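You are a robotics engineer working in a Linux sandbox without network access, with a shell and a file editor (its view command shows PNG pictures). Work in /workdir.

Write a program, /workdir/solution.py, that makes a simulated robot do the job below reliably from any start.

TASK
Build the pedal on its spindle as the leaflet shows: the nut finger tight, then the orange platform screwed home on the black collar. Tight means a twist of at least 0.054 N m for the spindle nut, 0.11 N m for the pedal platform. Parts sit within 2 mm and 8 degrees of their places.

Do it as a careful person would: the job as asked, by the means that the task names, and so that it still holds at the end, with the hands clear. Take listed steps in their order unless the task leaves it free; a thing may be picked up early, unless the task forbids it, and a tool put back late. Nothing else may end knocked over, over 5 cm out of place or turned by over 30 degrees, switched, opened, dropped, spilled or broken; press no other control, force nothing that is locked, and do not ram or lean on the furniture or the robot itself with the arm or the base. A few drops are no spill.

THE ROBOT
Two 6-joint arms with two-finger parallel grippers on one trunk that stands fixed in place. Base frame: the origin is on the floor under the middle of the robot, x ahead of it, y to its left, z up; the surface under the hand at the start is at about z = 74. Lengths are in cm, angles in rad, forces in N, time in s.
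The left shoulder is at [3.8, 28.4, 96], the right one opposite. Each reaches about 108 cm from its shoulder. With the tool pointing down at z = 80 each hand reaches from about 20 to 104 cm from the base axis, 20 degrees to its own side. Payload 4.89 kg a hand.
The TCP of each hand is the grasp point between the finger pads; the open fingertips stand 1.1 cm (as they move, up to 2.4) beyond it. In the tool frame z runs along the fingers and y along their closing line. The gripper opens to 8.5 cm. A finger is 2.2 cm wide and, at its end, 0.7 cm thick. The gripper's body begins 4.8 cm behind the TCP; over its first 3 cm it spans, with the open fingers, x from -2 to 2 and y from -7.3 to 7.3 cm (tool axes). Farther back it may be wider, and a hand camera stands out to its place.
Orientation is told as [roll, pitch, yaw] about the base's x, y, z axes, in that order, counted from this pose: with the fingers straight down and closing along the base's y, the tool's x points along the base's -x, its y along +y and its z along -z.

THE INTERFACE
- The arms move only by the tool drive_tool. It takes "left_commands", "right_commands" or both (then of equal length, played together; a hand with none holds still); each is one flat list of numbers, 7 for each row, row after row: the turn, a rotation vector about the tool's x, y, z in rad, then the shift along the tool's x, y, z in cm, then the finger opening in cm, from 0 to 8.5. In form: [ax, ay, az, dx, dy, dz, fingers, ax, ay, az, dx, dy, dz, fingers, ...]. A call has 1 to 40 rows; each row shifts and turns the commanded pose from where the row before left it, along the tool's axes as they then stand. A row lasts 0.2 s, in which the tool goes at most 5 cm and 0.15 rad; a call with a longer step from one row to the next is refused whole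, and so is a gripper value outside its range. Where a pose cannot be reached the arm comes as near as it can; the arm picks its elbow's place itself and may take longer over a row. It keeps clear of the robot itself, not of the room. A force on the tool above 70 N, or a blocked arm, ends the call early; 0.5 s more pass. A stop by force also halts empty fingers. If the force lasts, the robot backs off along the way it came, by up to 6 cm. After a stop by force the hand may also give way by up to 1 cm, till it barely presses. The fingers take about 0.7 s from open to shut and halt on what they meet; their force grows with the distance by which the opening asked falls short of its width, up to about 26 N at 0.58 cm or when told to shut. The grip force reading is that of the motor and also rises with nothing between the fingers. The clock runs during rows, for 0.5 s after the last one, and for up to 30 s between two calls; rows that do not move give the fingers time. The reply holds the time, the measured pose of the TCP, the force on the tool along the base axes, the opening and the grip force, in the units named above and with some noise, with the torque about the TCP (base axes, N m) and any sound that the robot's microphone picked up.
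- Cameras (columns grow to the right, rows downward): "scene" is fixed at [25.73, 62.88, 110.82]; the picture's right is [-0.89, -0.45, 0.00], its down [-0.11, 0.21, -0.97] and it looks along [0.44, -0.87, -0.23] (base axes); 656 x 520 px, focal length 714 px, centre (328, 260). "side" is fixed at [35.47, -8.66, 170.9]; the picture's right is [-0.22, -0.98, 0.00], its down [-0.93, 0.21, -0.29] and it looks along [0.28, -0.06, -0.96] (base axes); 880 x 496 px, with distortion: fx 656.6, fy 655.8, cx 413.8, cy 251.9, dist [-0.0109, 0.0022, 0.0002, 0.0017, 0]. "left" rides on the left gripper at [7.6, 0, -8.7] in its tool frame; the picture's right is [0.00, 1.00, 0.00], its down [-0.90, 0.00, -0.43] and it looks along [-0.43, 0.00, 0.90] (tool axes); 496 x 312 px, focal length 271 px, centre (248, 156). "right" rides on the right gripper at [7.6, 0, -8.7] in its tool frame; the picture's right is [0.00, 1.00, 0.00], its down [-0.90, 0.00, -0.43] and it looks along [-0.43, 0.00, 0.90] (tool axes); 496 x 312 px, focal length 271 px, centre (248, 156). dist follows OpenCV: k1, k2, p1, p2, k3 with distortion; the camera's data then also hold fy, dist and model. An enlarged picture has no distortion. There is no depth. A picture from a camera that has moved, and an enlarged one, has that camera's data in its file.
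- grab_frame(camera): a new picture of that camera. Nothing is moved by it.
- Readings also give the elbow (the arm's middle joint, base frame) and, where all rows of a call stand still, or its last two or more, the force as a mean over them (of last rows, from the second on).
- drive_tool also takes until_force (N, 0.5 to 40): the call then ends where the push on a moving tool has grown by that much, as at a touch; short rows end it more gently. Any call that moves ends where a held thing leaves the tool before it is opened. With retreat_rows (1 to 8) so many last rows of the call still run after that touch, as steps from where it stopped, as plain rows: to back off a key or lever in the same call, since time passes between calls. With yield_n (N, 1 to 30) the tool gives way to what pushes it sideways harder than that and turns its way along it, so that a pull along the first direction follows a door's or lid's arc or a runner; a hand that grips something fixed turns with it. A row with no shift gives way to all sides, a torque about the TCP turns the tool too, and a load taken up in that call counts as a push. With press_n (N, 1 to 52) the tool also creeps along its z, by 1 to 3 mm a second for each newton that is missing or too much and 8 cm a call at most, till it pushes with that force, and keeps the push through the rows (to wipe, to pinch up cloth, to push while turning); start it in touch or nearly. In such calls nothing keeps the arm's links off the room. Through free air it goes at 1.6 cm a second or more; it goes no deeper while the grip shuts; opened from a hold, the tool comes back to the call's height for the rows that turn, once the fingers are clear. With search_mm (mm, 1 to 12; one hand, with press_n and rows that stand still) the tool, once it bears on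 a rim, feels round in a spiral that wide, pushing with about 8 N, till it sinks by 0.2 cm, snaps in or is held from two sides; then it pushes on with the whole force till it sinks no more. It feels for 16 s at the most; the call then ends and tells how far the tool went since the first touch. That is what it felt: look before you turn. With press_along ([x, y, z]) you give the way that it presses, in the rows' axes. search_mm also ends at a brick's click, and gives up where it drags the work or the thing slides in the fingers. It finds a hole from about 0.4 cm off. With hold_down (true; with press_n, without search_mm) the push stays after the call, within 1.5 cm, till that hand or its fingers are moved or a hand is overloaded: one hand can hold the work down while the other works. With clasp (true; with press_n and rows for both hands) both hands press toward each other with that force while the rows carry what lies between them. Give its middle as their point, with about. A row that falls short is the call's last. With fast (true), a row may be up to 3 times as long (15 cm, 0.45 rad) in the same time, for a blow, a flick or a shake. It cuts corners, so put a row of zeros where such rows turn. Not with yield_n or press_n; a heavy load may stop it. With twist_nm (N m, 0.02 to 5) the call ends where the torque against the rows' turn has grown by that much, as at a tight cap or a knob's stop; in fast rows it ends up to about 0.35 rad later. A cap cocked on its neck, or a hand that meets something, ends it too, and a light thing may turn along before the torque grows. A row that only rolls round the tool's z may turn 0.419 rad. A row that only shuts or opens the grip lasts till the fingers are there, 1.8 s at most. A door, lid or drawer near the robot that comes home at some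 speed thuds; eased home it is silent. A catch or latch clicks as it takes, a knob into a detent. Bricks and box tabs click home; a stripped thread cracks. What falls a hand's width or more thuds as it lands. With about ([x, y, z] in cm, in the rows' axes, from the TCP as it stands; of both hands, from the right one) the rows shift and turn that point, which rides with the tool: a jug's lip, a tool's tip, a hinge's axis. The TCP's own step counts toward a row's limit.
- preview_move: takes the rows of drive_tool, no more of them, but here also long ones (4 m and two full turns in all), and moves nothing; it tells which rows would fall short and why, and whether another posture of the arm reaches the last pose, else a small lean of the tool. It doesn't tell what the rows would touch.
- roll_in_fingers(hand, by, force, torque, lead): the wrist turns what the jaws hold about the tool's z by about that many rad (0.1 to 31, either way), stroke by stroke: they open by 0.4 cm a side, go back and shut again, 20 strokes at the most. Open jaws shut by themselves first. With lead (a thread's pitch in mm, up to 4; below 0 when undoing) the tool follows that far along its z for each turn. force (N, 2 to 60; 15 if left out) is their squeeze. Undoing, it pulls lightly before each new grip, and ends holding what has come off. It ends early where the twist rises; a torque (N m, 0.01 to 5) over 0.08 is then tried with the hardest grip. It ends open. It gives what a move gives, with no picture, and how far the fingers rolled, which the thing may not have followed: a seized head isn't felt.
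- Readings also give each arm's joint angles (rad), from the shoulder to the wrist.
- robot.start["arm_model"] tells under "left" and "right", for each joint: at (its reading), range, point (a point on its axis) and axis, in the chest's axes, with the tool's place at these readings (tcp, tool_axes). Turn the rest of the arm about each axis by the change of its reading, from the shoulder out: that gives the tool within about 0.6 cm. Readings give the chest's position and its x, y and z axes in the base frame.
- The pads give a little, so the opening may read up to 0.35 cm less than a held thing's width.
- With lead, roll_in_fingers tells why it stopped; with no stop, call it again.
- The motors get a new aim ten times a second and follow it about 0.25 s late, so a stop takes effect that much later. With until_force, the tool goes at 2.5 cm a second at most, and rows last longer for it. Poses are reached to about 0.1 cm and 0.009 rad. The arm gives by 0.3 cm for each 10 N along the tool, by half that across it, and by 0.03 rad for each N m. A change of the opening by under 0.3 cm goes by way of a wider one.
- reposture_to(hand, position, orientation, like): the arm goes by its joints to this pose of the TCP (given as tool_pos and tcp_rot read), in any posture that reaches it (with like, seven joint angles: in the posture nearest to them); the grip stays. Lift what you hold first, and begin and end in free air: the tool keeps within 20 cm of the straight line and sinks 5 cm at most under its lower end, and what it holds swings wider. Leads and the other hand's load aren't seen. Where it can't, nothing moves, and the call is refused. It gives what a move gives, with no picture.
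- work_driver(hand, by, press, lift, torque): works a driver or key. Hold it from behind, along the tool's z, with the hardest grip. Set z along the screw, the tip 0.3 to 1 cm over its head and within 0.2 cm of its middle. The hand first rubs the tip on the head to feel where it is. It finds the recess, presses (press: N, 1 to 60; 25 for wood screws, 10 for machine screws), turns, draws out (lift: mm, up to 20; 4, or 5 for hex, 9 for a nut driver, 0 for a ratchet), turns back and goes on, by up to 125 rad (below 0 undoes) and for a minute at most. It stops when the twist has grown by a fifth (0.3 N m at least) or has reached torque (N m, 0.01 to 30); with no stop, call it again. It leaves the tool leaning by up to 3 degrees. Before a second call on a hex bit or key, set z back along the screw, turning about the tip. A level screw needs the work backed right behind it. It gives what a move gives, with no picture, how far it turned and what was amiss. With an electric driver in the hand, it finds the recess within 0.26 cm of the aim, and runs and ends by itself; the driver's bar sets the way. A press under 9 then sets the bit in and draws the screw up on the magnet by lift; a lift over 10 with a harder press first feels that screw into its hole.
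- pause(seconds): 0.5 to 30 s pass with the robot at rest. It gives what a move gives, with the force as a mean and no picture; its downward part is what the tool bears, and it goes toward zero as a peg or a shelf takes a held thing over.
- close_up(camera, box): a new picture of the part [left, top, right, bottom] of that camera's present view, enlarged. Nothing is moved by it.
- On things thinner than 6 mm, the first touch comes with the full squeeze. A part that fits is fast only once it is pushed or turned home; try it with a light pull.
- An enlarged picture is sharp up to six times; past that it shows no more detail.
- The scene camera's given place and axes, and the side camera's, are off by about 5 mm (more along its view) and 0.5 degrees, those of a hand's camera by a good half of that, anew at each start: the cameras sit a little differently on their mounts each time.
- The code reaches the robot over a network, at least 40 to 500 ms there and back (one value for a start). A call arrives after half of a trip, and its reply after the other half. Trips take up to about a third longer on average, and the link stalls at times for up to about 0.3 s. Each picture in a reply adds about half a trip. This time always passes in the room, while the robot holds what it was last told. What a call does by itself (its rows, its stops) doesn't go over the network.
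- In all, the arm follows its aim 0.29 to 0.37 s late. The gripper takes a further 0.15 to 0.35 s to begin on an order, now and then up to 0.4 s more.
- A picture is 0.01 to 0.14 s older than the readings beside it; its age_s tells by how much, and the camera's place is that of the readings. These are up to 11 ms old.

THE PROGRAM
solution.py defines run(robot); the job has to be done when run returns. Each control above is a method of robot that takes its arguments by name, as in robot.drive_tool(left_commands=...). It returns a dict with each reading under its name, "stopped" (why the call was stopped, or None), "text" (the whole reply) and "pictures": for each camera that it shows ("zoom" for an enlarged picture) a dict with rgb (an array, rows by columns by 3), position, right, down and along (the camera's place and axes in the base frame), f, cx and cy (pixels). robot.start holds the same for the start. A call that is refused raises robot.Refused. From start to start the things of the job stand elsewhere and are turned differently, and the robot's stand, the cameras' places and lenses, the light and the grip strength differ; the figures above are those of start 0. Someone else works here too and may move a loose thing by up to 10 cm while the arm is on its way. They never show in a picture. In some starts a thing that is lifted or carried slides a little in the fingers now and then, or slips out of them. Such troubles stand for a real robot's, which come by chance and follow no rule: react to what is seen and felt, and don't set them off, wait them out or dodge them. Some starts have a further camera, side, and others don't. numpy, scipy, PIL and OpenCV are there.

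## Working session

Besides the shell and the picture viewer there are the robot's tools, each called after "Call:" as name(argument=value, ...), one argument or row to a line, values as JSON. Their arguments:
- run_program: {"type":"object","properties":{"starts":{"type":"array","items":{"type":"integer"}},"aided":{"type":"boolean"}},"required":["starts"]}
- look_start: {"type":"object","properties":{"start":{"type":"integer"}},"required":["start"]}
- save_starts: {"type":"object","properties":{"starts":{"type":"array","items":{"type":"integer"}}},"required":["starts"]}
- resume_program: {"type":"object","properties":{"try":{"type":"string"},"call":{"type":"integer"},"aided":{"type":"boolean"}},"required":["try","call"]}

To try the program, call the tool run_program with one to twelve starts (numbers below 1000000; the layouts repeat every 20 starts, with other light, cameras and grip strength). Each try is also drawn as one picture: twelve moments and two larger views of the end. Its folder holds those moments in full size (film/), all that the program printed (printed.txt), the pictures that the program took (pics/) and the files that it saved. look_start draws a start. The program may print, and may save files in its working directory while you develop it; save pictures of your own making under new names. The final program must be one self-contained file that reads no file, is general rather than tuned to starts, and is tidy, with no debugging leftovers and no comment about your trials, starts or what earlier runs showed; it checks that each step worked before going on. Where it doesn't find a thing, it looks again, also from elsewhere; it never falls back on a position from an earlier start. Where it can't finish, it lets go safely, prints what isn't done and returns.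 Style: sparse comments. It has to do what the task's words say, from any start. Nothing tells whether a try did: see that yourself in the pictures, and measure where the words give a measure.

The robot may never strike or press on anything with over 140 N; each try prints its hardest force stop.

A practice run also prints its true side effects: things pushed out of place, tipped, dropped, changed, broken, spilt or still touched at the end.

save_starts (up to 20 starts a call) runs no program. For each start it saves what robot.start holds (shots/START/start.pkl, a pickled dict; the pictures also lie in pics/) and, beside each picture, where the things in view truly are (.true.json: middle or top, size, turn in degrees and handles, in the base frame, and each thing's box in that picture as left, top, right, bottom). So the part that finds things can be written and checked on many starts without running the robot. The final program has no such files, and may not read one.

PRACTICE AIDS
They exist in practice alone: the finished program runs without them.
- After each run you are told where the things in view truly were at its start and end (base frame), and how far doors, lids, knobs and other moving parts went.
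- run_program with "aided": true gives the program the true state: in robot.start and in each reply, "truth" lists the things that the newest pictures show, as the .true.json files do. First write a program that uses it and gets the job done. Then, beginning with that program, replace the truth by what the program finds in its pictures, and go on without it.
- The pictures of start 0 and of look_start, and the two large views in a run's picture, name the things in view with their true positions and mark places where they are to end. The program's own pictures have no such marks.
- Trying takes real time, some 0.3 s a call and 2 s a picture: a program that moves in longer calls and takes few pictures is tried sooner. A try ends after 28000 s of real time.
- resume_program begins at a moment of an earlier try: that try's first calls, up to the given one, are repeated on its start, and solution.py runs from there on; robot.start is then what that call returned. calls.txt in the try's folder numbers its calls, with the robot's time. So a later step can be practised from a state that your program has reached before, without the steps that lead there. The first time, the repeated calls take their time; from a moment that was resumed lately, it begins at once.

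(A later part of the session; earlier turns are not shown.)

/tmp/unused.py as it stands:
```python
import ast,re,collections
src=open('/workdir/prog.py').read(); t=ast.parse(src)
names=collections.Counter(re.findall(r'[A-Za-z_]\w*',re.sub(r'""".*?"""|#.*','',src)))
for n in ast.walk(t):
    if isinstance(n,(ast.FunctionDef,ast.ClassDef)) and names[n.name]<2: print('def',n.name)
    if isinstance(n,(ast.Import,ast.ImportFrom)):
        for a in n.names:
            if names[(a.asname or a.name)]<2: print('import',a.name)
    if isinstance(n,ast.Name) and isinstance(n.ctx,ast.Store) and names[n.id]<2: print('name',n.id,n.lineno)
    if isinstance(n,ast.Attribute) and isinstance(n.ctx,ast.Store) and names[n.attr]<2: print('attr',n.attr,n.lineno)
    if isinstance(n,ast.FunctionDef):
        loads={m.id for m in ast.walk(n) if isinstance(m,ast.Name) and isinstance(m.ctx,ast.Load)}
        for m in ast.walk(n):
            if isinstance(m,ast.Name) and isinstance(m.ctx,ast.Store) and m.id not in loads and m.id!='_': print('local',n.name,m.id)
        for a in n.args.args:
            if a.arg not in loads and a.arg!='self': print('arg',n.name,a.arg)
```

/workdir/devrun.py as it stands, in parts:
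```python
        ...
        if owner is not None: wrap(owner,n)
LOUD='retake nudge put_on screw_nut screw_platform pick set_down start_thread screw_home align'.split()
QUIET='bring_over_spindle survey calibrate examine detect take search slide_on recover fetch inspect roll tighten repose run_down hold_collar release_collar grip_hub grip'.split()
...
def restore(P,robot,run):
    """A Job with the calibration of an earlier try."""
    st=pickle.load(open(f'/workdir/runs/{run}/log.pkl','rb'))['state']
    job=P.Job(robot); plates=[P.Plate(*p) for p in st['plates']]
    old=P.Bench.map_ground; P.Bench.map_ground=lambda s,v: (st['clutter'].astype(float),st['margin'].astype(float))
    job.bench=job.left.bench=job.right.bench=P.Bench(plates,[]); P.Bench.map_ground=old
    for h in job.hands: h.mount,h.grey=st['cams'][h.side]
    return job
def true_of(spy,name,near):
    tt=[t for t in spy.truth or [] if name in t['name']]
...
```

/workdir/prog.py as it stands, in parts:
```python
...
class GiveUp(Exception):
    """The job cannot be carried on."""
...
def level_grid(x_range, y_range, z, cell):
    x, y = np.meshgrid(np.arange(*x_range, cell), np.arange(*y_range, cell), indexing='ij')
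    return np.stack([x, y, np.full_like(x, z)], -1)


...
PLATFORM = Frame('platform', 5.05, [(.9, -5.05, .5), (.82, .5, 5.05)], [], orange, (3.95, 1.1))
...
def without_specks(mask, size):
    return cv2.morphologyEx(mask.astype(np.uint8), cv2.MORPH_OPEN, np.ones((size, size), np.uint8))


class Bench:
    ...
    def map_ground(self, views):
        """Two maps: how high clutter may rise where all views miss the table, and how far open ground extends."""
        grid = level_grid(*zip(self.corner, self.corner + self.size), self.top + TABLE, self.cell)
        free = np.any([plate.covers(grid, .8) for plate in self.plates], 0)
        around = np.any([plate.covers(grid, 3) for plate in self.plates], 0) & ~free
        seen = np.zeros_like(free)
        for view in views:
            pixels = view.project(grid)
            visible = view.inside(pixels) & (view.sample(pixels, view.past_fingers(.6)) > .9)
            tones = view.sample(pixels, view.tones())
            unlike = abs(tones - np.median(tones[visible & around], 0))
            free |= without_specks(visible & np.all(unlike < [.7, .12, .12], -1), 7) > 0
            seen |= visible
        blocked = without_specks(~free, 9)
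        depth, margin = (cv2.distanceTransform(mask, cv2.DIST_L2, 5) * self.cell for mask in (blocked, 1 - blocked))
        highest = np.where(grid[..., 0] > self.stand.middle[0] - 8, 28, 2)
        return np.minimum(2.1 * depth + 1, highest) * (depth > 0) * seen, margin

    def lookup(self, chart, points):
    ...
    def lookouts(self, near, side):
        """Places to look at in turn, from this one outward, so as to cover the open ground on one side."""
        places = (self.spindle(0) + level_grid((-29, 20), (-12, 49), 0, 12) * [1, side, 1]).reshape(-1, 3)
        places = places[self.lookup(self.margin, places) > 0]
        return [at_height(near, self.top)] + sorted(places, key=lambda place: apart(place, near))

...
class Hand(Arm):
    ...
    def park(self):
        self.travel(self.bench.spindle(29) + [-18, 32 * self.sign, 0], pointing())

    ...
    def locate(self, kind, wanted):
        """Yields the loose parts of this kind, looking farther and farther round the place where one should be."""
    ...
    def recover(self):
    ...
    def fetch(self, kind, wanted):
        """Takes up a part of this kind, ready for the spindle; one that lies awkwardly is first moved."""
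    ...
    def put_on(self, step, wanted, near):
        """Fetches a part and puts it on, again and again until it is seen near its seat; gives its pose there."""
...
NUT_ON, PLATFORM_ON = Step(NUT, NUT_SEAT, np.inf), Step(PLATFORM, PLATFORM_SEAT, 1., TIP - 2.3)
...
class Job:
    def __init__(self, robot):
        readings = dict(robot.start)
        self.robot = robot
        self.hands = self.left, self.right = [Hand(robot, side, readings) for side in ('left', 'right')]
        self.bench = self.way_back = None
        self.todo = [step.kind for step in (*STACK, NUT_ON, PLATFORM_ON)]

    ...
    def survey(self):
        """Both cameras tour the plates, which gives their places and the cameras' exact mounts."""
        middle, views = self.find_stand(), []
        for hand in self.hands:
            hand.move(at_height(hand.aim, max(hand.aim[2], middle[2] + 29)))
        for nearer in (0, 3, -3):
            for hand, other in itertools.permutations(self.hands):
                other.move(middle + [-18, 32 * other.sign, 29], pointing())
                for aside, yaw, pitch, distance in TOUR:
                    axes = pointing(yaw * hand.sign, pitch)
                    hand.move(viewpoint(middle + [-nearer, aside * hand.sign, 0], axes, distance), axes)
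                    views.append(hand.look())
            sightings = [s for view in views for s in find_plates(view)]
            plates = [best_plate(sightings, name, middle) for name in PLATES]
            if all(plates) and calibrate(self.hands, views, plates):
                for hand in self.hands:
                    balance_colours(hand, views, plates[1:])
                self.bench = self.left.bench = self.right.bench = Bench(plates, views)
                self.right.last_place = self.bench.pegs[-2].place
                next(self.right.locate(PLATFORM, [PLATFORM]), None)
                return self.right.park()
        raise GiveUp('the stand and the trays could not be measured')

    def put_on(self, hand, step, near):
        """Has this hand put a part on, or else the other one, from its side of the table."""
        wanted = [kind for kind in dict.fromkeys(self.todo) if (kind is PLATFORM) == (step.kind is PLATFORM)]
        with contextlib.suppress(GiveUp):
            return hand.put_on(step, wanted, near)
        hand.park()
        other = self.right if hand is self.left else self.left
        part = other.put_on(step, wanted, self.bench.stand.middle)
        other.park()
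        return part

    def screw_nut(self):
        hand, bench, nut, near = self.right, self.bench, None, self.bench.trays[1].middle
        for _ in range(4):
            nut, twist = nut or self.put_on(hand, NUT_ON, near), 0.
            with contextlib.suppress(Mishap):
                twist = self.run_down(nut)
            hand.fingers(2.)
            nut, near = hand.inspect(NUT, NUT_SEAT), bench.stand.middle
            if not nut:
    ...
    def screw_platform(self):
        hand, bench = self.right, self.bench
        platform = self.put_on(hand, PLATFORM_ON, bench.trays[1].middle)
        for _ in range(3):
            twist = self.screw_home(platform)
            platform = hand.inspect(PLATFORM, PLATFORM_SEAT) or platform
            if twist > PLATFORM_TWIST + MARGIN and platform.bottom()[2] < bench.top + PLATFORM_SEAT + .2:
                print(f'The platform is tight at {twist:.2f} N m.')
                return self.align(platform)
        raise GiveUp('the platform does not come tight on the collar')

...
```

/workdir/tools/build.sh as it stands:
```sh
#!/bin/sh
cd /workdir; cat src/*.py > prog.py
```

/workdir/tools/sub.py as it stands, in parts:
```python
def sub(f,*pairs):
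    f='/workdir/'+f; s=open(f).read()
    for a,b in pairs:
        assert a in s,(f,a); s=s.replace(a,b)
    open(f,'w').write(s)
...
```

View /tmp/a.png

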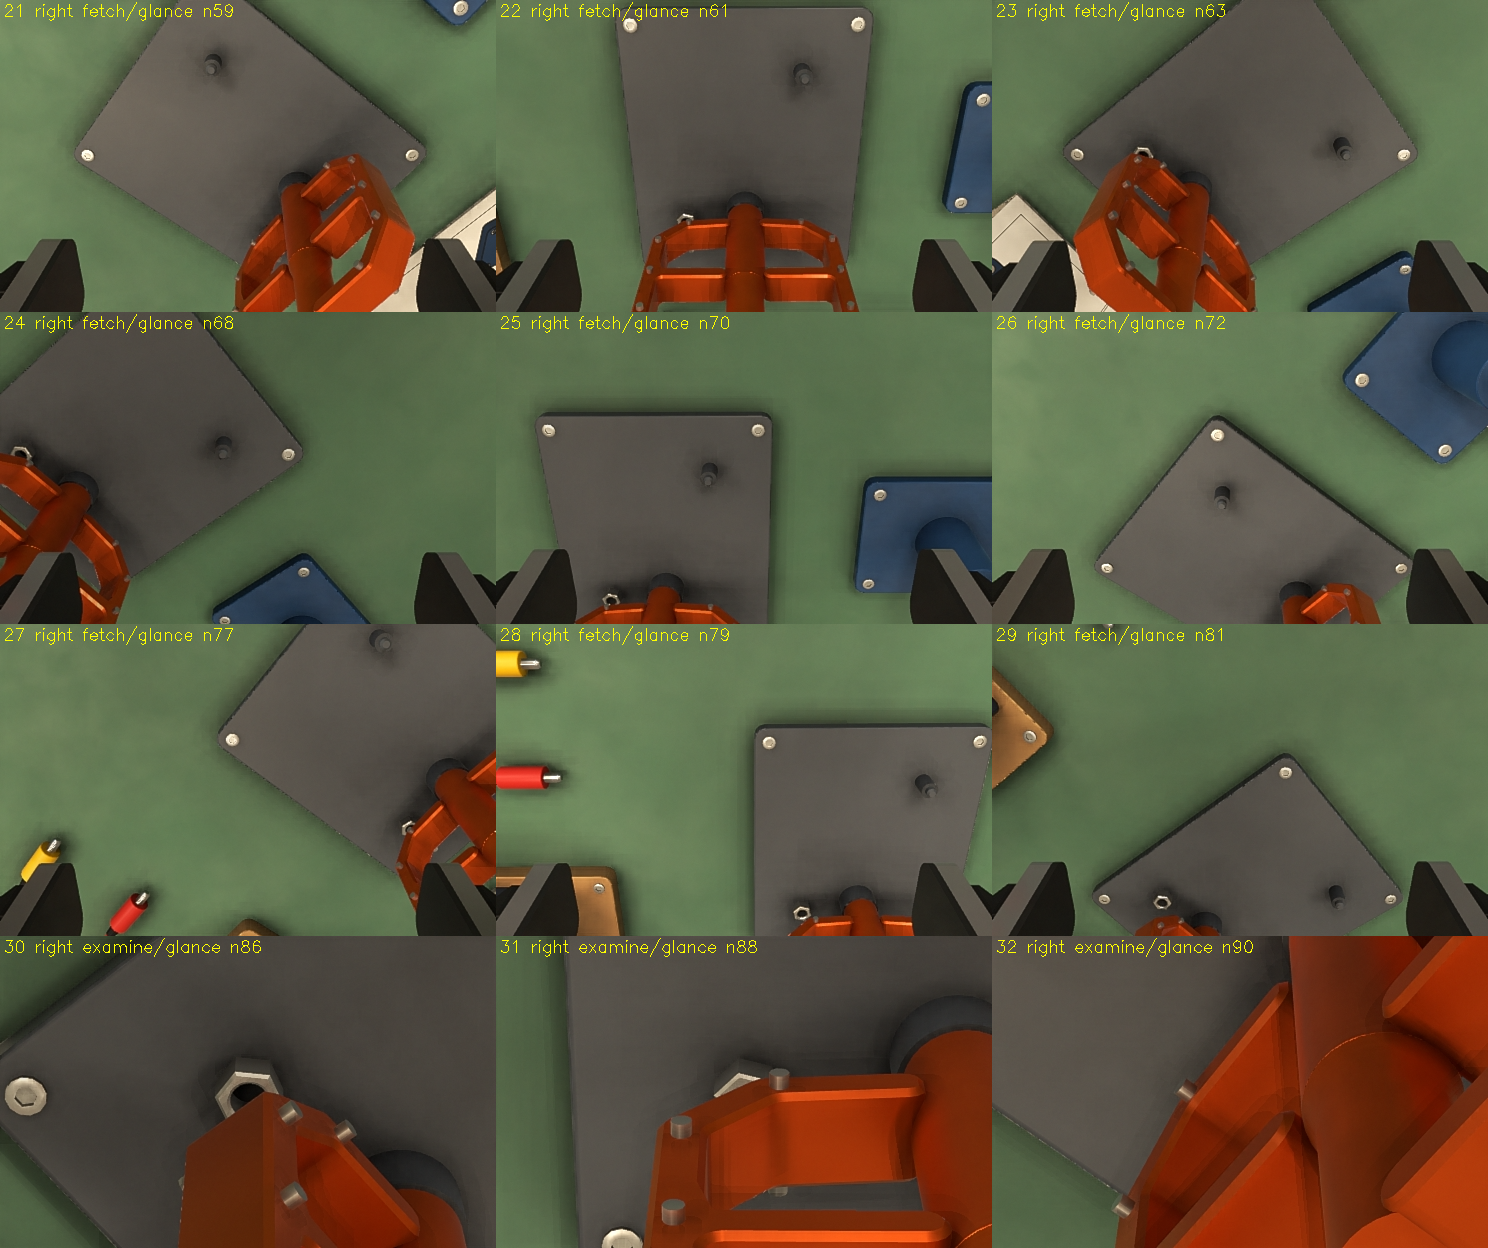

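View /tmp/b.png

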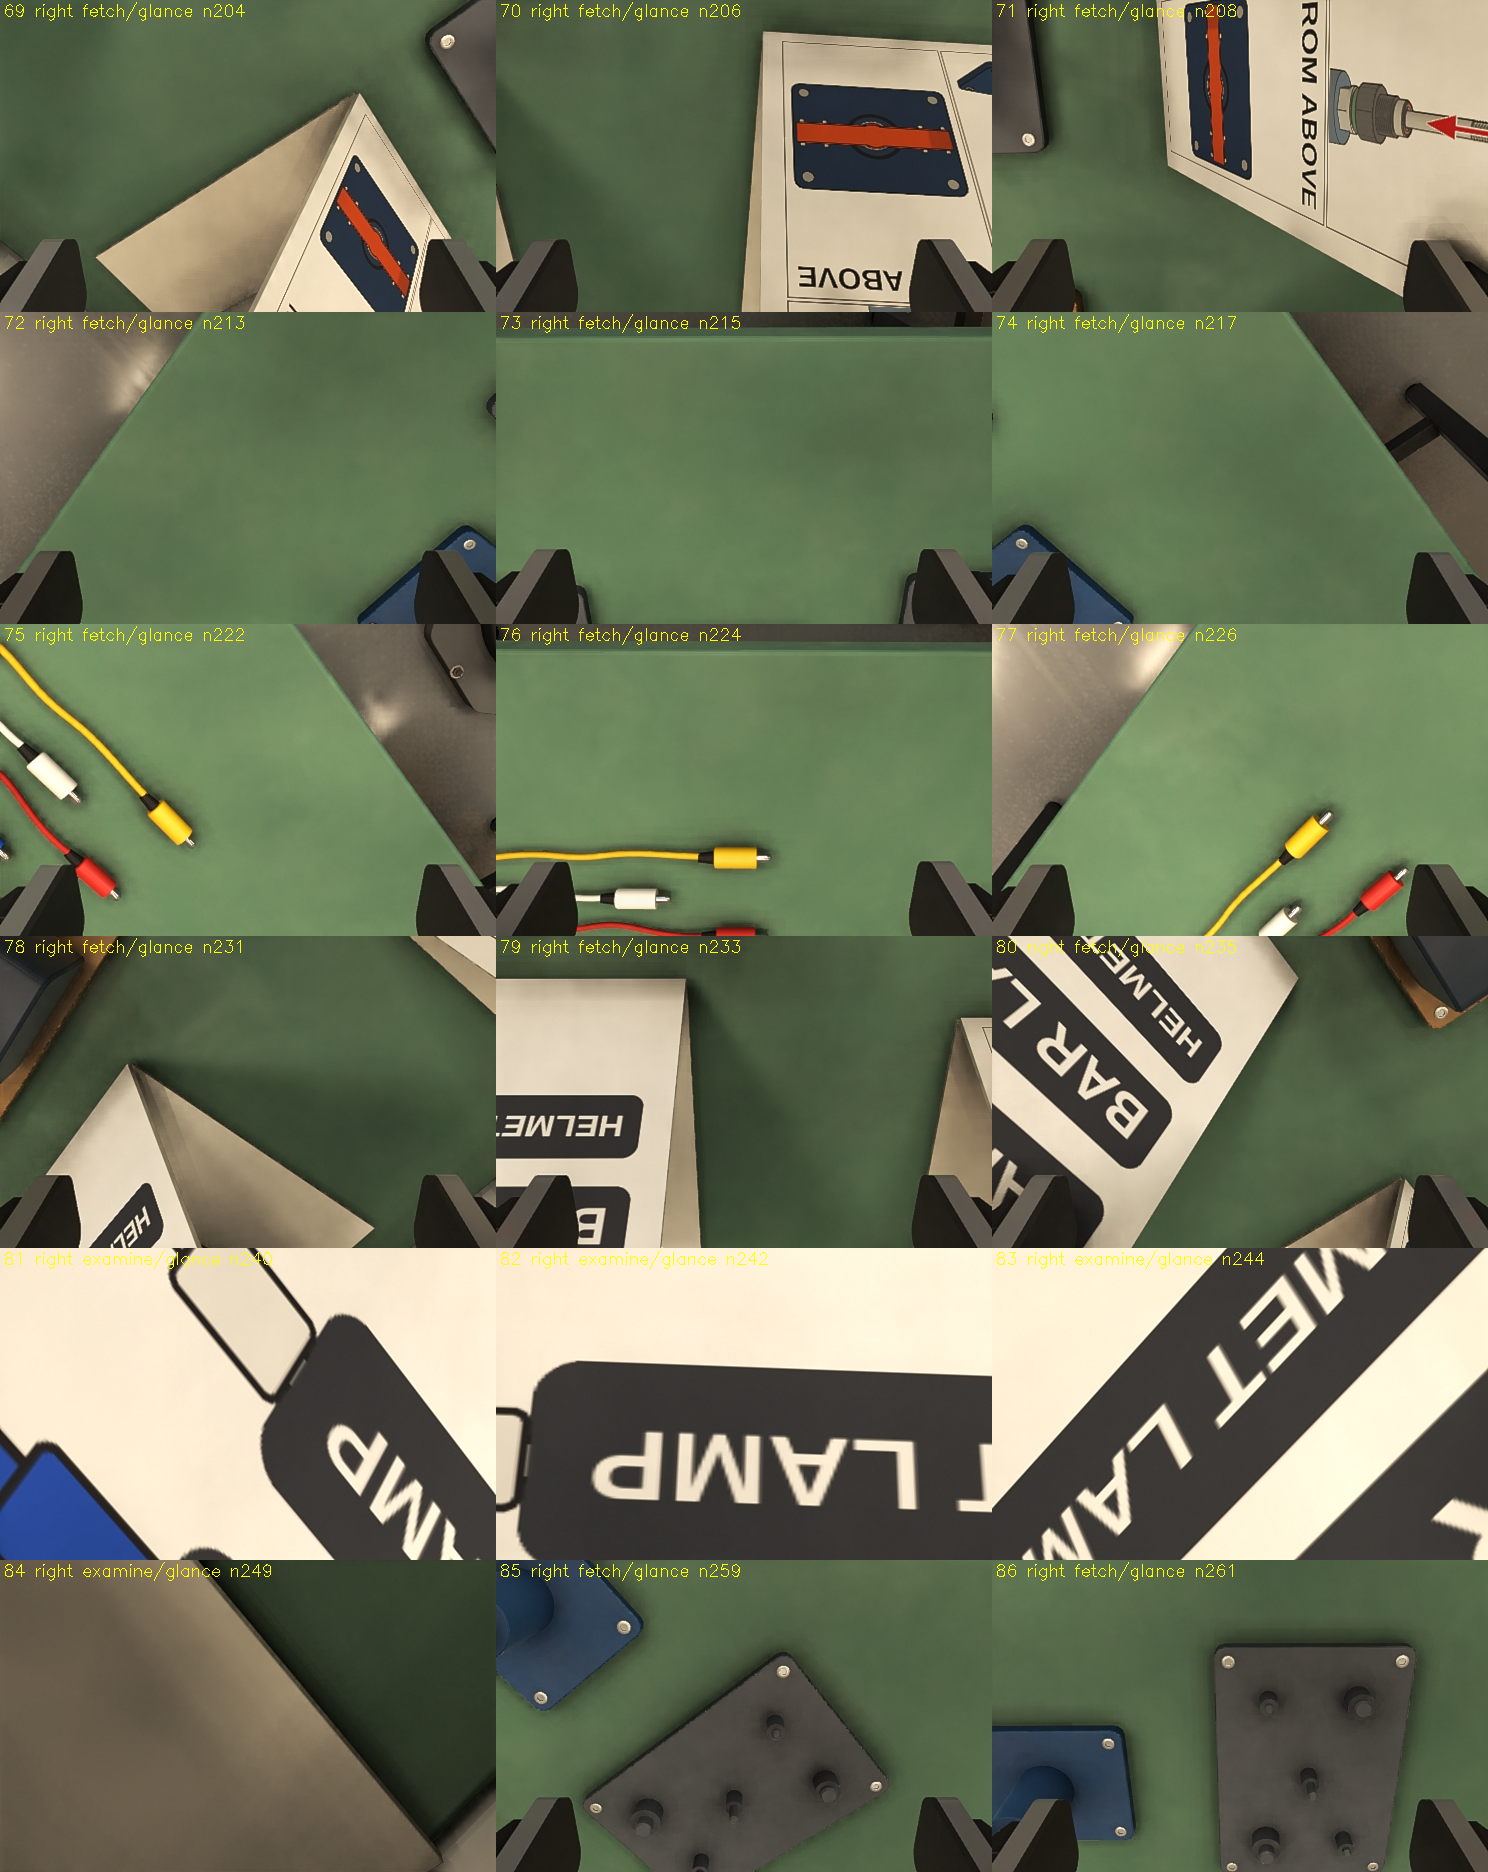

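View /tmp/c.png

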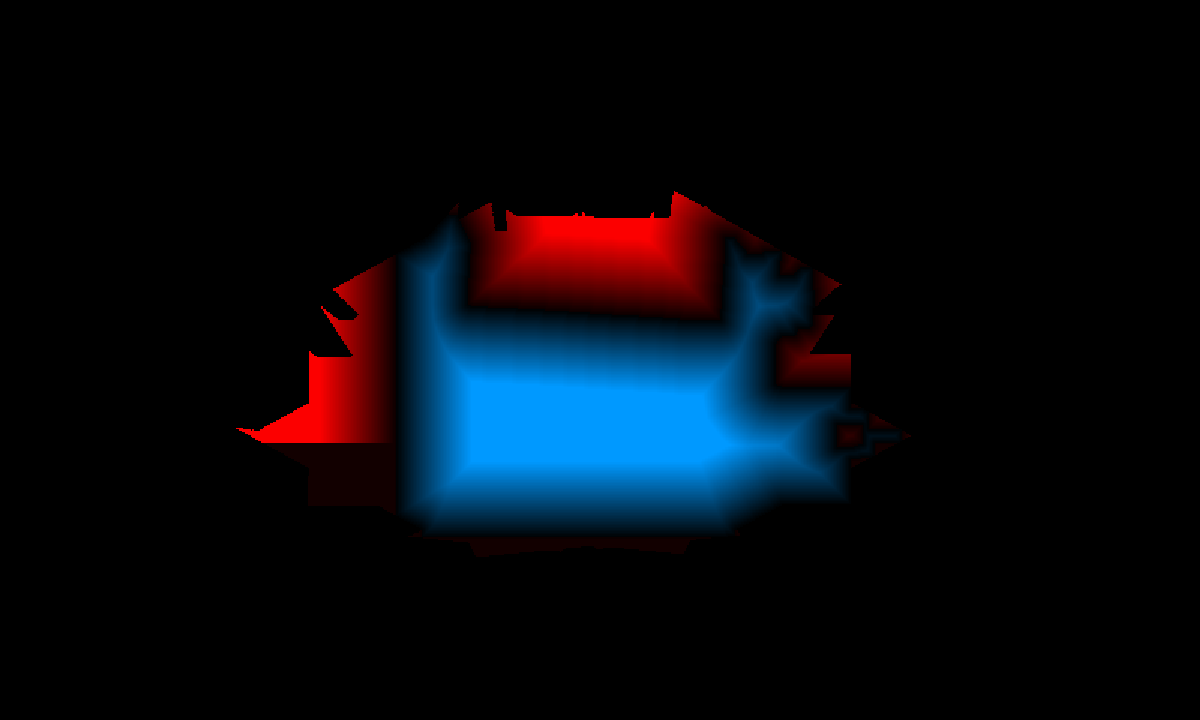

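```bash
cd /workdir && cp -r src keep/src_040 && cat tools/sub.py && python - <<'E'
import sys; sys.path.insert(0,'tools')
from sub import sub
sub('src/50_bench.py',
("""        seen = np.zeros_like(free)
""",""),
("""            seen |= visible
        blocked = without_specks(~free, 9)
""","""        behind_stand = grid[..., 0] - self.stand.middle[0]
        blocked = without_specks(~free | (behind_stand > 16), 9)
"""),
("""        highest = np.where(grid[..., 0] > self.stand.middle[0] - 8, 28, 2)
        return np.minimum(2.1 * depth + 1, highest) * (depth > 0) * seen, margin
""","""        return np.minimum(2.1 * depth + 1, np.where(behind_stand > -8, 28, 2)) * (depth > 0), margin
"""),
("level_grid((-29, 20), (-12, 49), 0, 12)","level_grid((-29, 8), (-12, 49), 0, 12)"),
)
sub('src/80_job.py',
("self.bench = self.way_back = None","self.bench = self.way_back = self.platform_place = None"),
("""                self.right.last_place = self.bench.pegs[-2].place
                next(self.right.locate(PLATFORM, [PLATFORM]), None)
                return self.right.park()
        raise GiveUp('the stand and the trays could not be measured')
""","""                return self.note_platform(self.bench.pegs[-2].place)
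        raise GiveUp('the stand and the trays could not be measured')

    def note_platform(self, near):
        \"\"\"Finds the loose platform, so that the hands can keep clear of it.\"\"\"
        self.right.last_place = self.platform_place = near
        next(self.right.locate(PLATFORM, [PLATFORM]), None)
        self.right.park()

    def move_platform_aside(self):
        hand = self.right
        hand.last_place = self.platform_place
        with contextlib.suppress(Mishap):
            hand.fetch(PLATFORM, [PLATFORM])
        hand.recover()
        self.note_platform(hand.last_place)
"""),
("""        \"\"\"Has this hand put a part on, or else the other one, from its side of the table.\"\"\"
""","""        \"\"\"Has this hand put a part on, or else the other one; last of all it is sought under the platform.\"\"\"
"""),
("""        with contextlib.suppress(GiveUp):
            return hand.put_on(step, wanted, near)
        hand.park()
        other = self.right if hand is self.left else self.left
        part = other.put_on(step, wanted, self.bench.stand.middle)
        other.park()
        return part
""","""        other = self.right if hand is self.left else self.left
        searches = [(hand, near), (other, self.bench.stand.middle), (self.right, self.platform_place)]
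        for count, (worker, place) in enumerate(searches):
            if count == 2 and step.kind is not PLATFORM:
                self.move_platform_aside()
            with contextlib.suppress(GiveUp):
                part = worker.put_on(step, wanted, place)
                if worker is not hand:
                    worker.park()
                return part
            worker.park()
        raise GiveUp(f'no {step.kind.name} could be found and put on the spindle')
"""),
("self.put_on(hand, PLATFORM_ON, bench.trays[1].middle)","self.put_on(hand, PLATFORM_ON, self.platform_place)"),
)
E
sh tools/build.sh; awk 'length>120' prog.py; sed -n 25,45p src/50_bench.py
```

```text
def sub(f,*pairs):
    f='/workdir/'+f; s=open(f).read()
    for a,b in pairs:
        assert a in s,(f,a); s=s.replace(a,b)
    open(f,'w').write(s)
def between(f,a,b,new):
    f='/workdir/'+f; s=open(f).read(); i=s.index(a); j=s.index(b,i) if b else len(s)
    open(f,'w').write(s[:i]+new+s[j:])
        self.loose, self.fitted = [], []
        self.clutter, self.margin = self.map_ground(views)

    def spindle(self, height):
        return at_height(self.stand.middle, self.top + height)

    def cruising_height(self):
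        return max(shape[:, 2].max() for shape in self.spindle_shapes()) + 5.3

    def map_ground(self, views):
        """Two maps: how high clutter may rise where all views miss the table, and how far open ground extends."""
        grid = level_grid(*zip(self.corner, self.corner + self.size), self.top + TABLE, self.cell)
        free = np.any([plate.covers(grid, .8) for plate in self.plates], 0)
        around = np.any([plate.covers(grid, 3) for plate in self.plates], 0) & ~free
        for view in views:
            pixels = view.project(grid)
            visible = view.inside(pixels) & (view.sample(pixels, view.past_fingers(.6)) > .9)
            tones = view.sample(pixels, view.tones())
            unlike = abs(tones - np.median(tones[visible & around], 0))
            free |= without_specks(visible & np.all(unlike < [.7, .12, .12], -1), 7) > 0
        behind_stand = grid[..., 0] - self.stand.middle[0]
```

```bash
cd /workdir && python - <<'E'
import sys; sys.path.insert(0,'tools')
from sub import sub
sub('devrun.py',("    for h in job.hands: h.mount,h.grey=st['cams'][h.side]\n","    for h in job.hands: h.mount,h.grey=st['cams'][h.side]\n    job.platform_place=job.bench.pegs[-2].place\n"),
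("LOUD='retake nudge","LOUD='move_platform_aside retake nudge"))
E
cat solution.py
```

```text
import sys; sys.path.insert(0,'/workdir')
import prog, devrun
def run(robot): devrun.main(robot, prog, lambda spy: devrun.carry_on(prog,spy,5), quiet=['glance'])
```

Call:
resume_program(
  try="040_start119",
  call=275,
)

```text
start 119: the program ran to its end; ended at 1866 s after 795 calls; force stops 0; side effects: none; picture: runs/042_start119/film.png
truly, at the start (base frame, cm): spindle seal middle [58.2, 21.5, 76.2], turned -90.0 degrees; lock collar middle [68.0, 16.5, 76.9], turned -90.0 degrees; pedal bearing middle [58.2, 16.5, 76.2], turned -90.0 degrees; pedal bearing middle [66.7, 20.7, 75.0], turned -93.0 degrees; bearing sleeve middle [63.2, 19.0, 77.1], turned -90.0 degrees; spindle nut middle [61.1, -14.5, 75.1], turned -84.0 degrees; pedal platform middle [67.7, -14.0, 81.0], turned -90.0 degrees; yellow plug middle [52.7, -33.6, 74.6], turned 0.0 degrees; red plug middle [59.1, -33.6, 74.6], turned 0.0 degrees; leaflet middle [87.2, 0.3, 87.3], turned -93.0 degrees; white plug middle [55.9, -40.0, 74.6], turned 0.0 degrees; blue plug middle [62.3, -40.0, 74.6], turned 0.0 degrees
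truly, at the end (base frame, cm): spindle seal middle [64.2, 3.0, 80.6], turned -85.0 degrees; lock collar middle [64.2, 3.0, 81.7], turned -7.0 degrees; pedal bearing middle [64.2, 3.0, 82.9], turned -88.0 degrees; pedal bearing middle [64.2, 3.0, 85.6], turned -121.0 degrees; bearing sleeve middle [64.2, 3.0, 84.3], turned -88.0 degrees; pedal platform middle [64.2, 3.0, 86.8], turned 90.0 degrees; yellow plug middle [52.7, -33.6, 74.6], turned 0.0 degrees; red plug middle [59.1, -33.6, 74.6], turned 0.0 degrees; white plug middle [55.9, -40.0, 74.6], turned 0.0 degrees; blue plug middle [62.3, -40.0, 74.6], turned 0.0 degrees
The nut is tight at 0.10 N m.
Trying the platform again: stopped in row 11 (right hand): the held thing left the tool; the commanded pose is now the measured one
The platform is tight at 0.17 N m.
END clock 1866.2 calls 795 pics 179
```

```bash
cd /workdir && grep -v "glance\|-> \[\]\| roll(\|\.roll(" runs/042_start119/trace.txt | cut -c1-250 | sed -n 1,70p
```

```text
n34 t549  calibrate([left, right], [View, View, View, View, View, View, View ..12], [Plate, Plate, Plate]) -> True
n43 t564  detect([platform], [View, View, View]) -> [<platform [67.63, -14.02, 81.09] tilt0 yaw0 m0.51 e25.6>] cpu12
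n52 t586  r.examine(<platform [67.63, -14.02, 81.09] tilt0 yaw0 m0.51 e25.6>) -> <platform [67.65, -14.01, 81.09] tilt0 yaw0 m0.53 e25.9> | at [65.05, -10.82, 96.69] d[-0.07, 0.05, -0.06] F[0.3, -0.2, 0.2] Tz0.0 gap8.49/0.1 pic20 cpu4
n53 t593 survey() -> None cpu21
n54 t595 screw_nut()
n54 t595  r.put_on(nut, [nut], [64.2, -14.0, 74.94])
n90 t641    detect([nut], [View, View, View]) -> [<nut [68.23, -17.5, 75.19] tilt0 yaw16 m0.46 e2.0>]
n99 t653    r.examine(<nut [68.23, -17.5, 75.19] tilt0 yaw16 m0.46 e2.0>) -> None | at [65.77, -20.65, 91.04] d[0.02, -0.02, 0.03] F[0.0, 0.2, -0.6] Tz0.01 gap8.49/0.1 pic35
n144 t716    detect([nut], [View, View, View]) -> [<nut [52.5, -31.84, 74.65] tilt59 yaw-10 m0.44 e1.6>]
n153 t728    r.examine(<nut [52.5, -31.84, 74.65] tilt59 yaw-10 m0.44 e1.6>) -> None | at [50.02, -28.7, 90.91] d[0.0, 0.01, -0.06] F[0.0, -0.4, 0.4] Tz0.02 gap8.49/0.0 pic53
n162 t738    detect([nut], [View, View, View]) -> [<nut [55.9, -45.67, 74.54] tilt65 yaw-10 m0.36 e0.9>, <nut [55.67, -39.69, 74.58] tilt90 yaw-1 m0.32 e0.8>]
n171 t752    r.examine(<nut [55.9, -45.67, 74.54] tilt65 yaw-10 m0.36 e0.9>) -> None | at [53.4, -42.57, 90.95] d[-0.02, -0.02, -0.03] F[-0.4, -0.1, 1.9] Tz-0.01 gap8.49/0.1 pic59
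n180 t762    r.examine(<nut [55.67, -39.69, 74.58] tilt90 yaw-1 m0.32 e0.8>) -> None | at [53.04, -42.76, 90.95] d[-0.1, 0.04, -0.03] F[0.7, -0.2, -0.6] Tz0.0 gap8.49/0.1 pic62
n198 t788    detect([nut], [View, View, View]) -> [<nut [56.31, -39.68, 74.65] tilt56 yaw25 m0.35 e1.2>]
n207 t802    r.examine(<nut [56.31, -39.68, 74.65] tilt56 yaw25 m0.35 e1.2>) -> None | at [53.8, -36.52, 91.06] d[-0.02, 0.02, 0.05] F[-0.5, -0.2, 1.1] Tz0.01 gap8.49/0.0 pic71
n234 t841    detect([nut], [View, View, View]) -> [<nut [55.92, -45.41, 74.51] tilt79 yaw-37 m0.39 e1.3>, <nut [56.04, -44.5, 74.56] tilt78 yaw-50 m0.36 e1.1>, <nut [55.63, -39.33, 74.58] tilt90 yaw-2 m0.34 e0.9>] cpu3
n243 t855    r.examine(<nut [55.92, -45.41, 74.51] tilt79 yaw-37 m0.39 e1.3>) -> None | at [53.5, -42.25, 91.03] d[0.04, 0.03, 0.03] F[-0.3, -0.1, 0.7] Tz0.0 gap8.49/0.0 pic83
n252 t865    r.examine(<nut [56.04, -44.5, 74.56] tilt78 yaw-50 m0.36 e1.1>) -> None | at [53.52, -47.62, 90.95] d[-0.03, 0.0, -0.03] F[0.3, 0.6, 0.0] Tz0.0 gap8.49/0.1 pic86
n261 t876    r.examine(<nut [55.63, -39.33, 74.58] tilt90 yaw-2 m0.34 e0.9>) -> None | at [53.18, -36.28, 90.98] d[0.02, -0.05, -0.01] F[1.0, 1.1, -0.1] Tz0.0 gap8.49/0.1 pic89
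n270   r.fetch(nut, [nut]) RAISED GiveUp no nut is to be found where the fingers can take it
n270  r.put_on(nut, [nut], [64.2, -14.0, 74.94]) RAISED GiveUp no nut is to be found where the fingers can take it
n271 t895  l.put_on(nut, [nut], [64.19, 2.99, 74.94])
n326 t966    detect([nut], [View, View, View]) -> [<nut [60.28, -7.82, 74.58] tilt90 yaw90 m0.31 e0.5>] cpu3
n335 t981    l.examine(<nut [60.28, -7.82, 74.58] tilt90 yaw90 m0.31 e0.5>) -> None | at [57.74, -10.94, 90.98] d[-0.04, 0.01, -0.01] F[1.0, 0.1, -0.6] Tz0.03 gap8.54/0.0 pic113
n398   l.fetch(nut, [nut]) RAISED GiveUp no nut is to be found where the fingers can take it
n398  l.put_on(nut, [nut], [64.19, 2.99, 74.94]) RAISED GiveUp no nut is to be found where the fingers can take it
n399 t1071  move_platform_aside()
n408 t1080    detect([platform], [View, View, View]) -> [<platform [67.63, -13.99, 81.09] tilt0 yaw0 m0.54 e35.6>] cpu8
n417 t1099    r.examine(<platform [67.63, -13.99, 81.09] tilt0 yaw0 m0.54 e35.6>) -> <platform [67.64, -14.01, 81.09] tilt0 yaw0 m0.53 e25.5> | at [65.15, -17.09, 96.68] d[-0.0, 0.02, -0.07] F[-0.2, -0.1, 1.1] Tz-0.01 gap8.49/0.1 pic140 cpu5
n418 t1099    r.pick(<platform [67.64, -14.01, 81.09] tilt0 yaw0 m0.53 e25.5>, G([67.64, -14.01, 86.35] yp(-1.57,0.00) w1.80 op2.80))
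n427 t1123      r.grip(1.800, 0.250) -> 1.820 | at [67.67, -14.02, 86.31] d[0.03, -0.01, 0.08] F[0.2, 0.4, 0.4] Tz-0.02 gap1.82/28.5
n427 t1123     r.take(<platform [67.64, -14.01, 81.09] tilt0 yaw0 m0.53 e25.5>, G([67.64, -14.01, 86.35] yp(-1.57,0.00) w1.80 op2.80)) -> None | at [67.67, -14.02, 86.31] d[0.03, -0.01, 0.08] F[0.2, 0.4, 0.4] Tz-0.02 gap1.82/28.5 load[0.0, 0.0, 5.22]
n428 t1126    pick -> None | at [67.66, -14.03, 91.25] d[0.01, -0.02, 0.02] F[-0.4, -0.5, -1.1] Tz-0.02 gap1.82/28.5 pic141
n428 t1126   r.fetch(platform, [platform]) -> None | at [67.66, -14.03, 91.25] d[0.01, -0.02, 0.02] F[-0.4, -0.5, -1.1] Tz-0.02 gap1.82/28.5 cpu13
n428 t1126    r.set_down()
n433 t1142    set_down -> None | at [48.66, -13.03, 88.28] d[-0.03, -0.03, -0.06] F[0.4, -0.3, -0.1] Tz0.01 gap2.66/0.1
n433 t1142   r.recover() -> None | at [48.66, -13.03, 88.28] d[-0.03, -0.03, -0.06] F[0.4, -0.3, -0.1] Tz0.01 gap2.66/0.1
n442 t1153   detect([platform], [View, View, View]) -> [<platform [48.63, -12.93, 79.09] tilt0 yaw91 m0.50 e17.6>] cpu4
n451 t1167   r.examine(<platform [48.63, -12.93, 79.09] tilt0 yaw91 m0.50 e17.6>) -> <platform [48.64, -12.91, 79.09] tilt0 yaw91 m0.50 e18.6> | at [46.23, -9.82, 94.87] d[0.05, -0.01, 0.06] F[-1.0, 0.2, 0.6] Tz0.02 gap8.53/0.0 pic147 cpu5
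n452 t1176  move_platform_aside -> None pic147
n452 t1176  r.put_on(nut, [nut], [67.72, -13.99, 74.84])
n461 t1186    detect([nut], [View, View, View]) -> [<nut [68.29, -17.47, 75.19] tilt0 yaw16 m0.62 e3.2>]
n470 t1199    r.examine(<nut [68.29, -17.47, 75.19] tilt0 yaw16 m0.62 e3.2>) -> <nut [68.3, -17.48, 75.19] tilt0 yaw14 m0.64 e3.4> | at [65.82, -14.34, 91.01] d[0.01, 0.0, 0.01] F[1.1, -0.4, 0.2] Tz0.0 gap8.53/0.1 pic153
n471 t1199    r.pick(<nut [68.3, -17.48, 75.19] tilt0 yaw14 m0.64 e3.4>, G([68.3, -17.48, 77.4] yp(-1.33,0.00) w0.99 op1.99))
n480 t1218      r.grip(0.990, 0.250) -> 1.010 | at [68.43, -17.43, 77.24] d[0.13, 0.05, -0.04] F[-0.5, 0.2, -0.2] Tz0.02 gap1.01/30.5
n480 t1218     r.take(<nut [68.3, -17.48, 75.19] tilt0 yaw14 m0.64 e3.4>, G([68.3, -17.48, 77.4] yp(-1.33,0.00) w0.99 op1.99)) -> None | at [68.43, -17.43, 77.24] d[0.13, 0.05, -0.04] F[-0.5, 0.2, -0.2] Tz0.02 gap1.01/30.5 load[-0.02, 0.0, 2.05] bot[
n481 t1220    pick -> None | at [68.33, -17.51, 79.47] d[0.02, -0.02, -0.01] F[0.7, -1.1, -0.4] Tz0.03 gap1.01/30.7 pic154
n481 t1220   r.fetch(nut, [nut]) -> None | at [68.33, -17.51, 79.47] d[0.02, -0.02, -0.01] F[0.7, -1.1, -0.4] Tz0.03 gap1.01/30.7
n483 t1225   r.bring_over_spindle() -> None | at [64.04, 3.08, 90.66] d[-0.09, 0.06, 0.05] F[-0.4, -1.3, -0.3] Tz-0.01 gap1.01/30.2
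n483 t1225   r.start_thread()
n496 t1250   start_thread -> None | at [64.24, 3.04, 88.86] d[0.0, 0.0, 0.01] F[-2.0, -2.4, 0.7] Tz0.03 gap1.01/30.3
n502 t1261   r.inspect(nut, 11.050) -> <nut [64.18, 2.97, 86.79] tilt2 yaw25 m0.62 e2.9> | at [54.04, -2.55, 97.52] d[0.03, 0.01, -0.01] F[-0.6, -0.2, -0.6] Tz0.05 gap8.53/0.1 pic156
n502 t1261  put_on -> <nut [64.18, 2.97, 86.79] tilt2 yaw25 m0.62 e2.9> | at [54.04, -2.55, 97.52] d[0.03, 0.01, -0.01] F[-0.6, -0.2, -0.6] Tz0.05 gap8.53/0.1
      STOP drive_tool stopped in row 13 (right hand): the torque grew by the amount asked; the commanded pose is now the measured one
n576 t1398   r.tighten(0.094, 1.400) -> 0.097 | at [64.18, 3.02, 88.39] d[-0.0, 0.02, -0.06] F[0.1, -0.8, 0.3] Tz0.1 gap0.99/32.7
n576 t1398  run_down(<nut [64.18, 2.97, 86.79] tilt2 yaw25 m0.62 e2.9>) -> 0.097
n581 t1407  r.inspect(nut, 11.050) -> <nut [64.22, 3.0, 86.24] tilt2 yaw18 m0.51 e2.2> | at [53.94, 8.44, 97.44] d[-0.04, -0.08, -0.06] F[0.1, -0.1, 0.3] Tz-0.01 gap8.52/0.0 pic158
n581 t1407 screw_nut -> None
n581 t1407 screw_platform()
n581 t1407  r.put_on(platform, [platform], [48.68, -12.9, 79.65])
n590 t1417    detect([platform], [View, View, View]) -> [<platform [48.61, -12.95, 79.09] tilt0 yaw91 m0.49 e17.1>] cpu4
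n599 t1431    r.examine(<platform [48.61, -12.95, 79.09] tilt0 yaw91 m0.49 e17.1>) -> <platform [48.62, -12.92, 79.09] tilt0 yaw91 m0.51 e19.0> | at [46.21, -9.86, 94.71] d[0.06, -0.03, -0.05] F[0.0, -0.9, 0.5] Tz-0.01 gap8.52/0.0 pic164 cpu4
n600 t1431    r.pick(<platform [48.62, -12.92, 79.09] tilt0 yaw91 m0.51 e19.0>, G([48.62, -12.92, 84.35] yp(0.01,-0.00) w1.80 op2.80))
n609 t1453      r.grip(1.800, 0.250) -> 1.830 | at [48.69, -12.98, 84.22] d[0.07, -0.06, -0.01] F[0.6, -0.2, 0.2] Tz-0.01 gap1.83/28.6
n609 t1453     r.take(<platform [48.62, -12.92, 79.09] tilt0 yaw91 m0.51 e19.0>, G([48.62, -12.92, 84.35] yp(0.01,-0.00) w1.80 op2.80)) -> None | at [48.69, -12.98, 84.22] d[0.07, -0.06, -0.01] F[0.6, -0.2, 0.2] Tz-0.01 gap1.83/28.6 load[0.09, 0.0, 5
      STOP drive_tool stopped in row 11 (right hand): the held thing left the tool; the commanded pose is now the measured one
n610    r.pick(<platform [48.62, -12.92, 79.09] tilt0 yaw91 m0.51 e19.0>, G([48.62, -12.92, 84.35] yp(0.01,-0.00) w1.80 op2.80)) RAISED Mishap stopped in row 11 (right hand): the held thing left the tool; the commanded pose is now the measured one
n610   r.fetch(platform, [platform]) RAISED Mishap stopped in row 11 (right hand): the held thing left the tool; the commanded pose is now the measured one
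n612 t1460   r.recover() -> None | at [48.51, -12.8, 92.48] d[-0.03, 0.05, -0.03] F[-0.2, 1.4, 0.4] Tz-0.03 gap1.0/0.1
n621 t1470    detect([platform], [View, View, View]) -> [<platform [48.66, -13.17, 79.09] tilt0 yaw91 m0.49 e17.9>] cpu4
```

View /workdir/runs/042_start119/film.png

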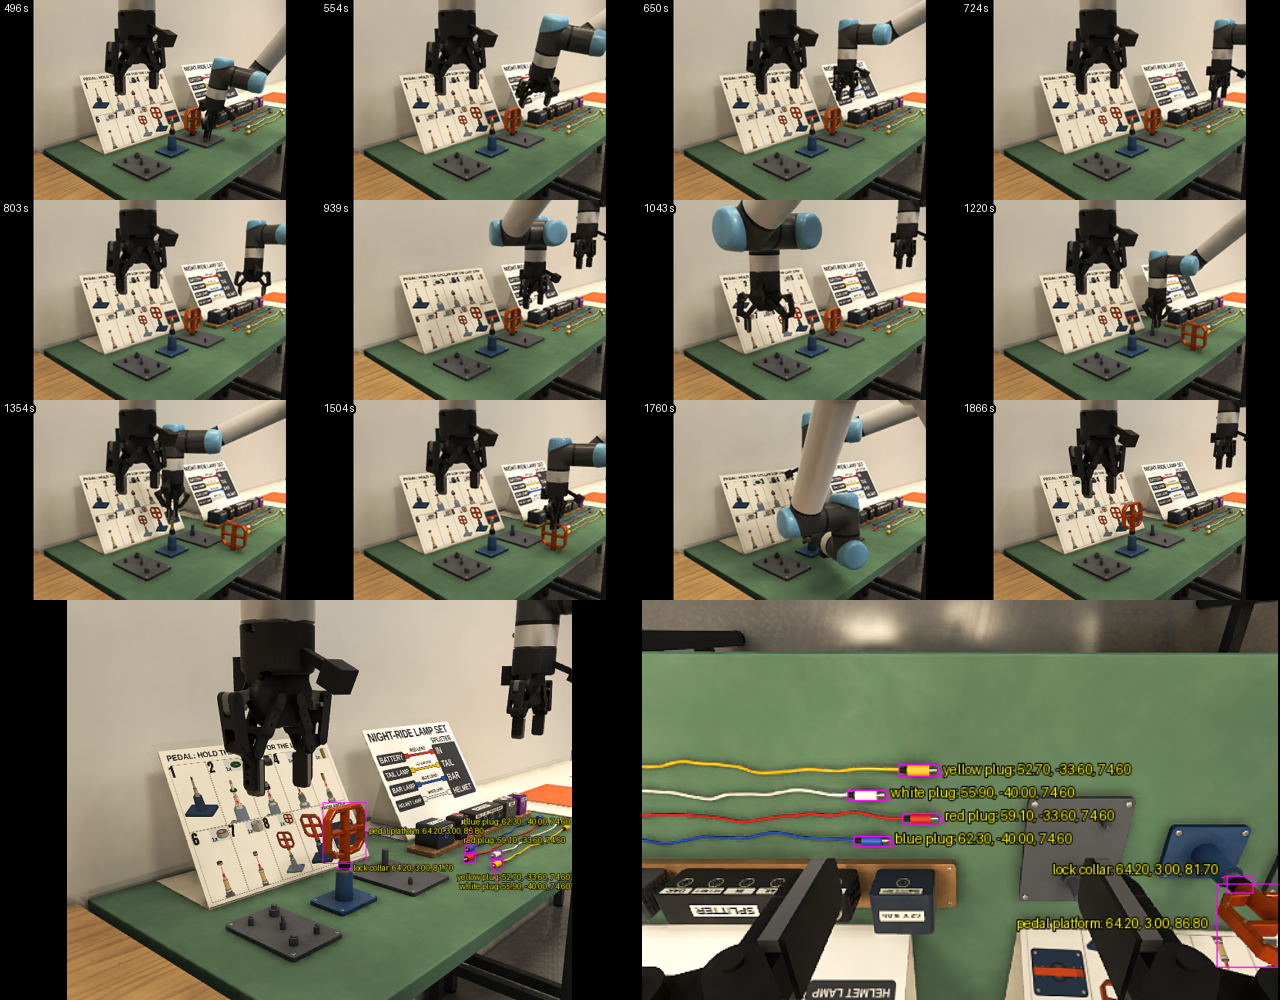

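```bash
cd /workdir && sh tools/build.sh; cp prog.py solution.py; cp prog.py keep/v5.py; awk 'length>120' solution.py; python /tmp/unused.py; wc -l solution.py
```

```text
arg green light
arg brass light
arg crimson light
arg orange light
def run
1669 solution.py
```

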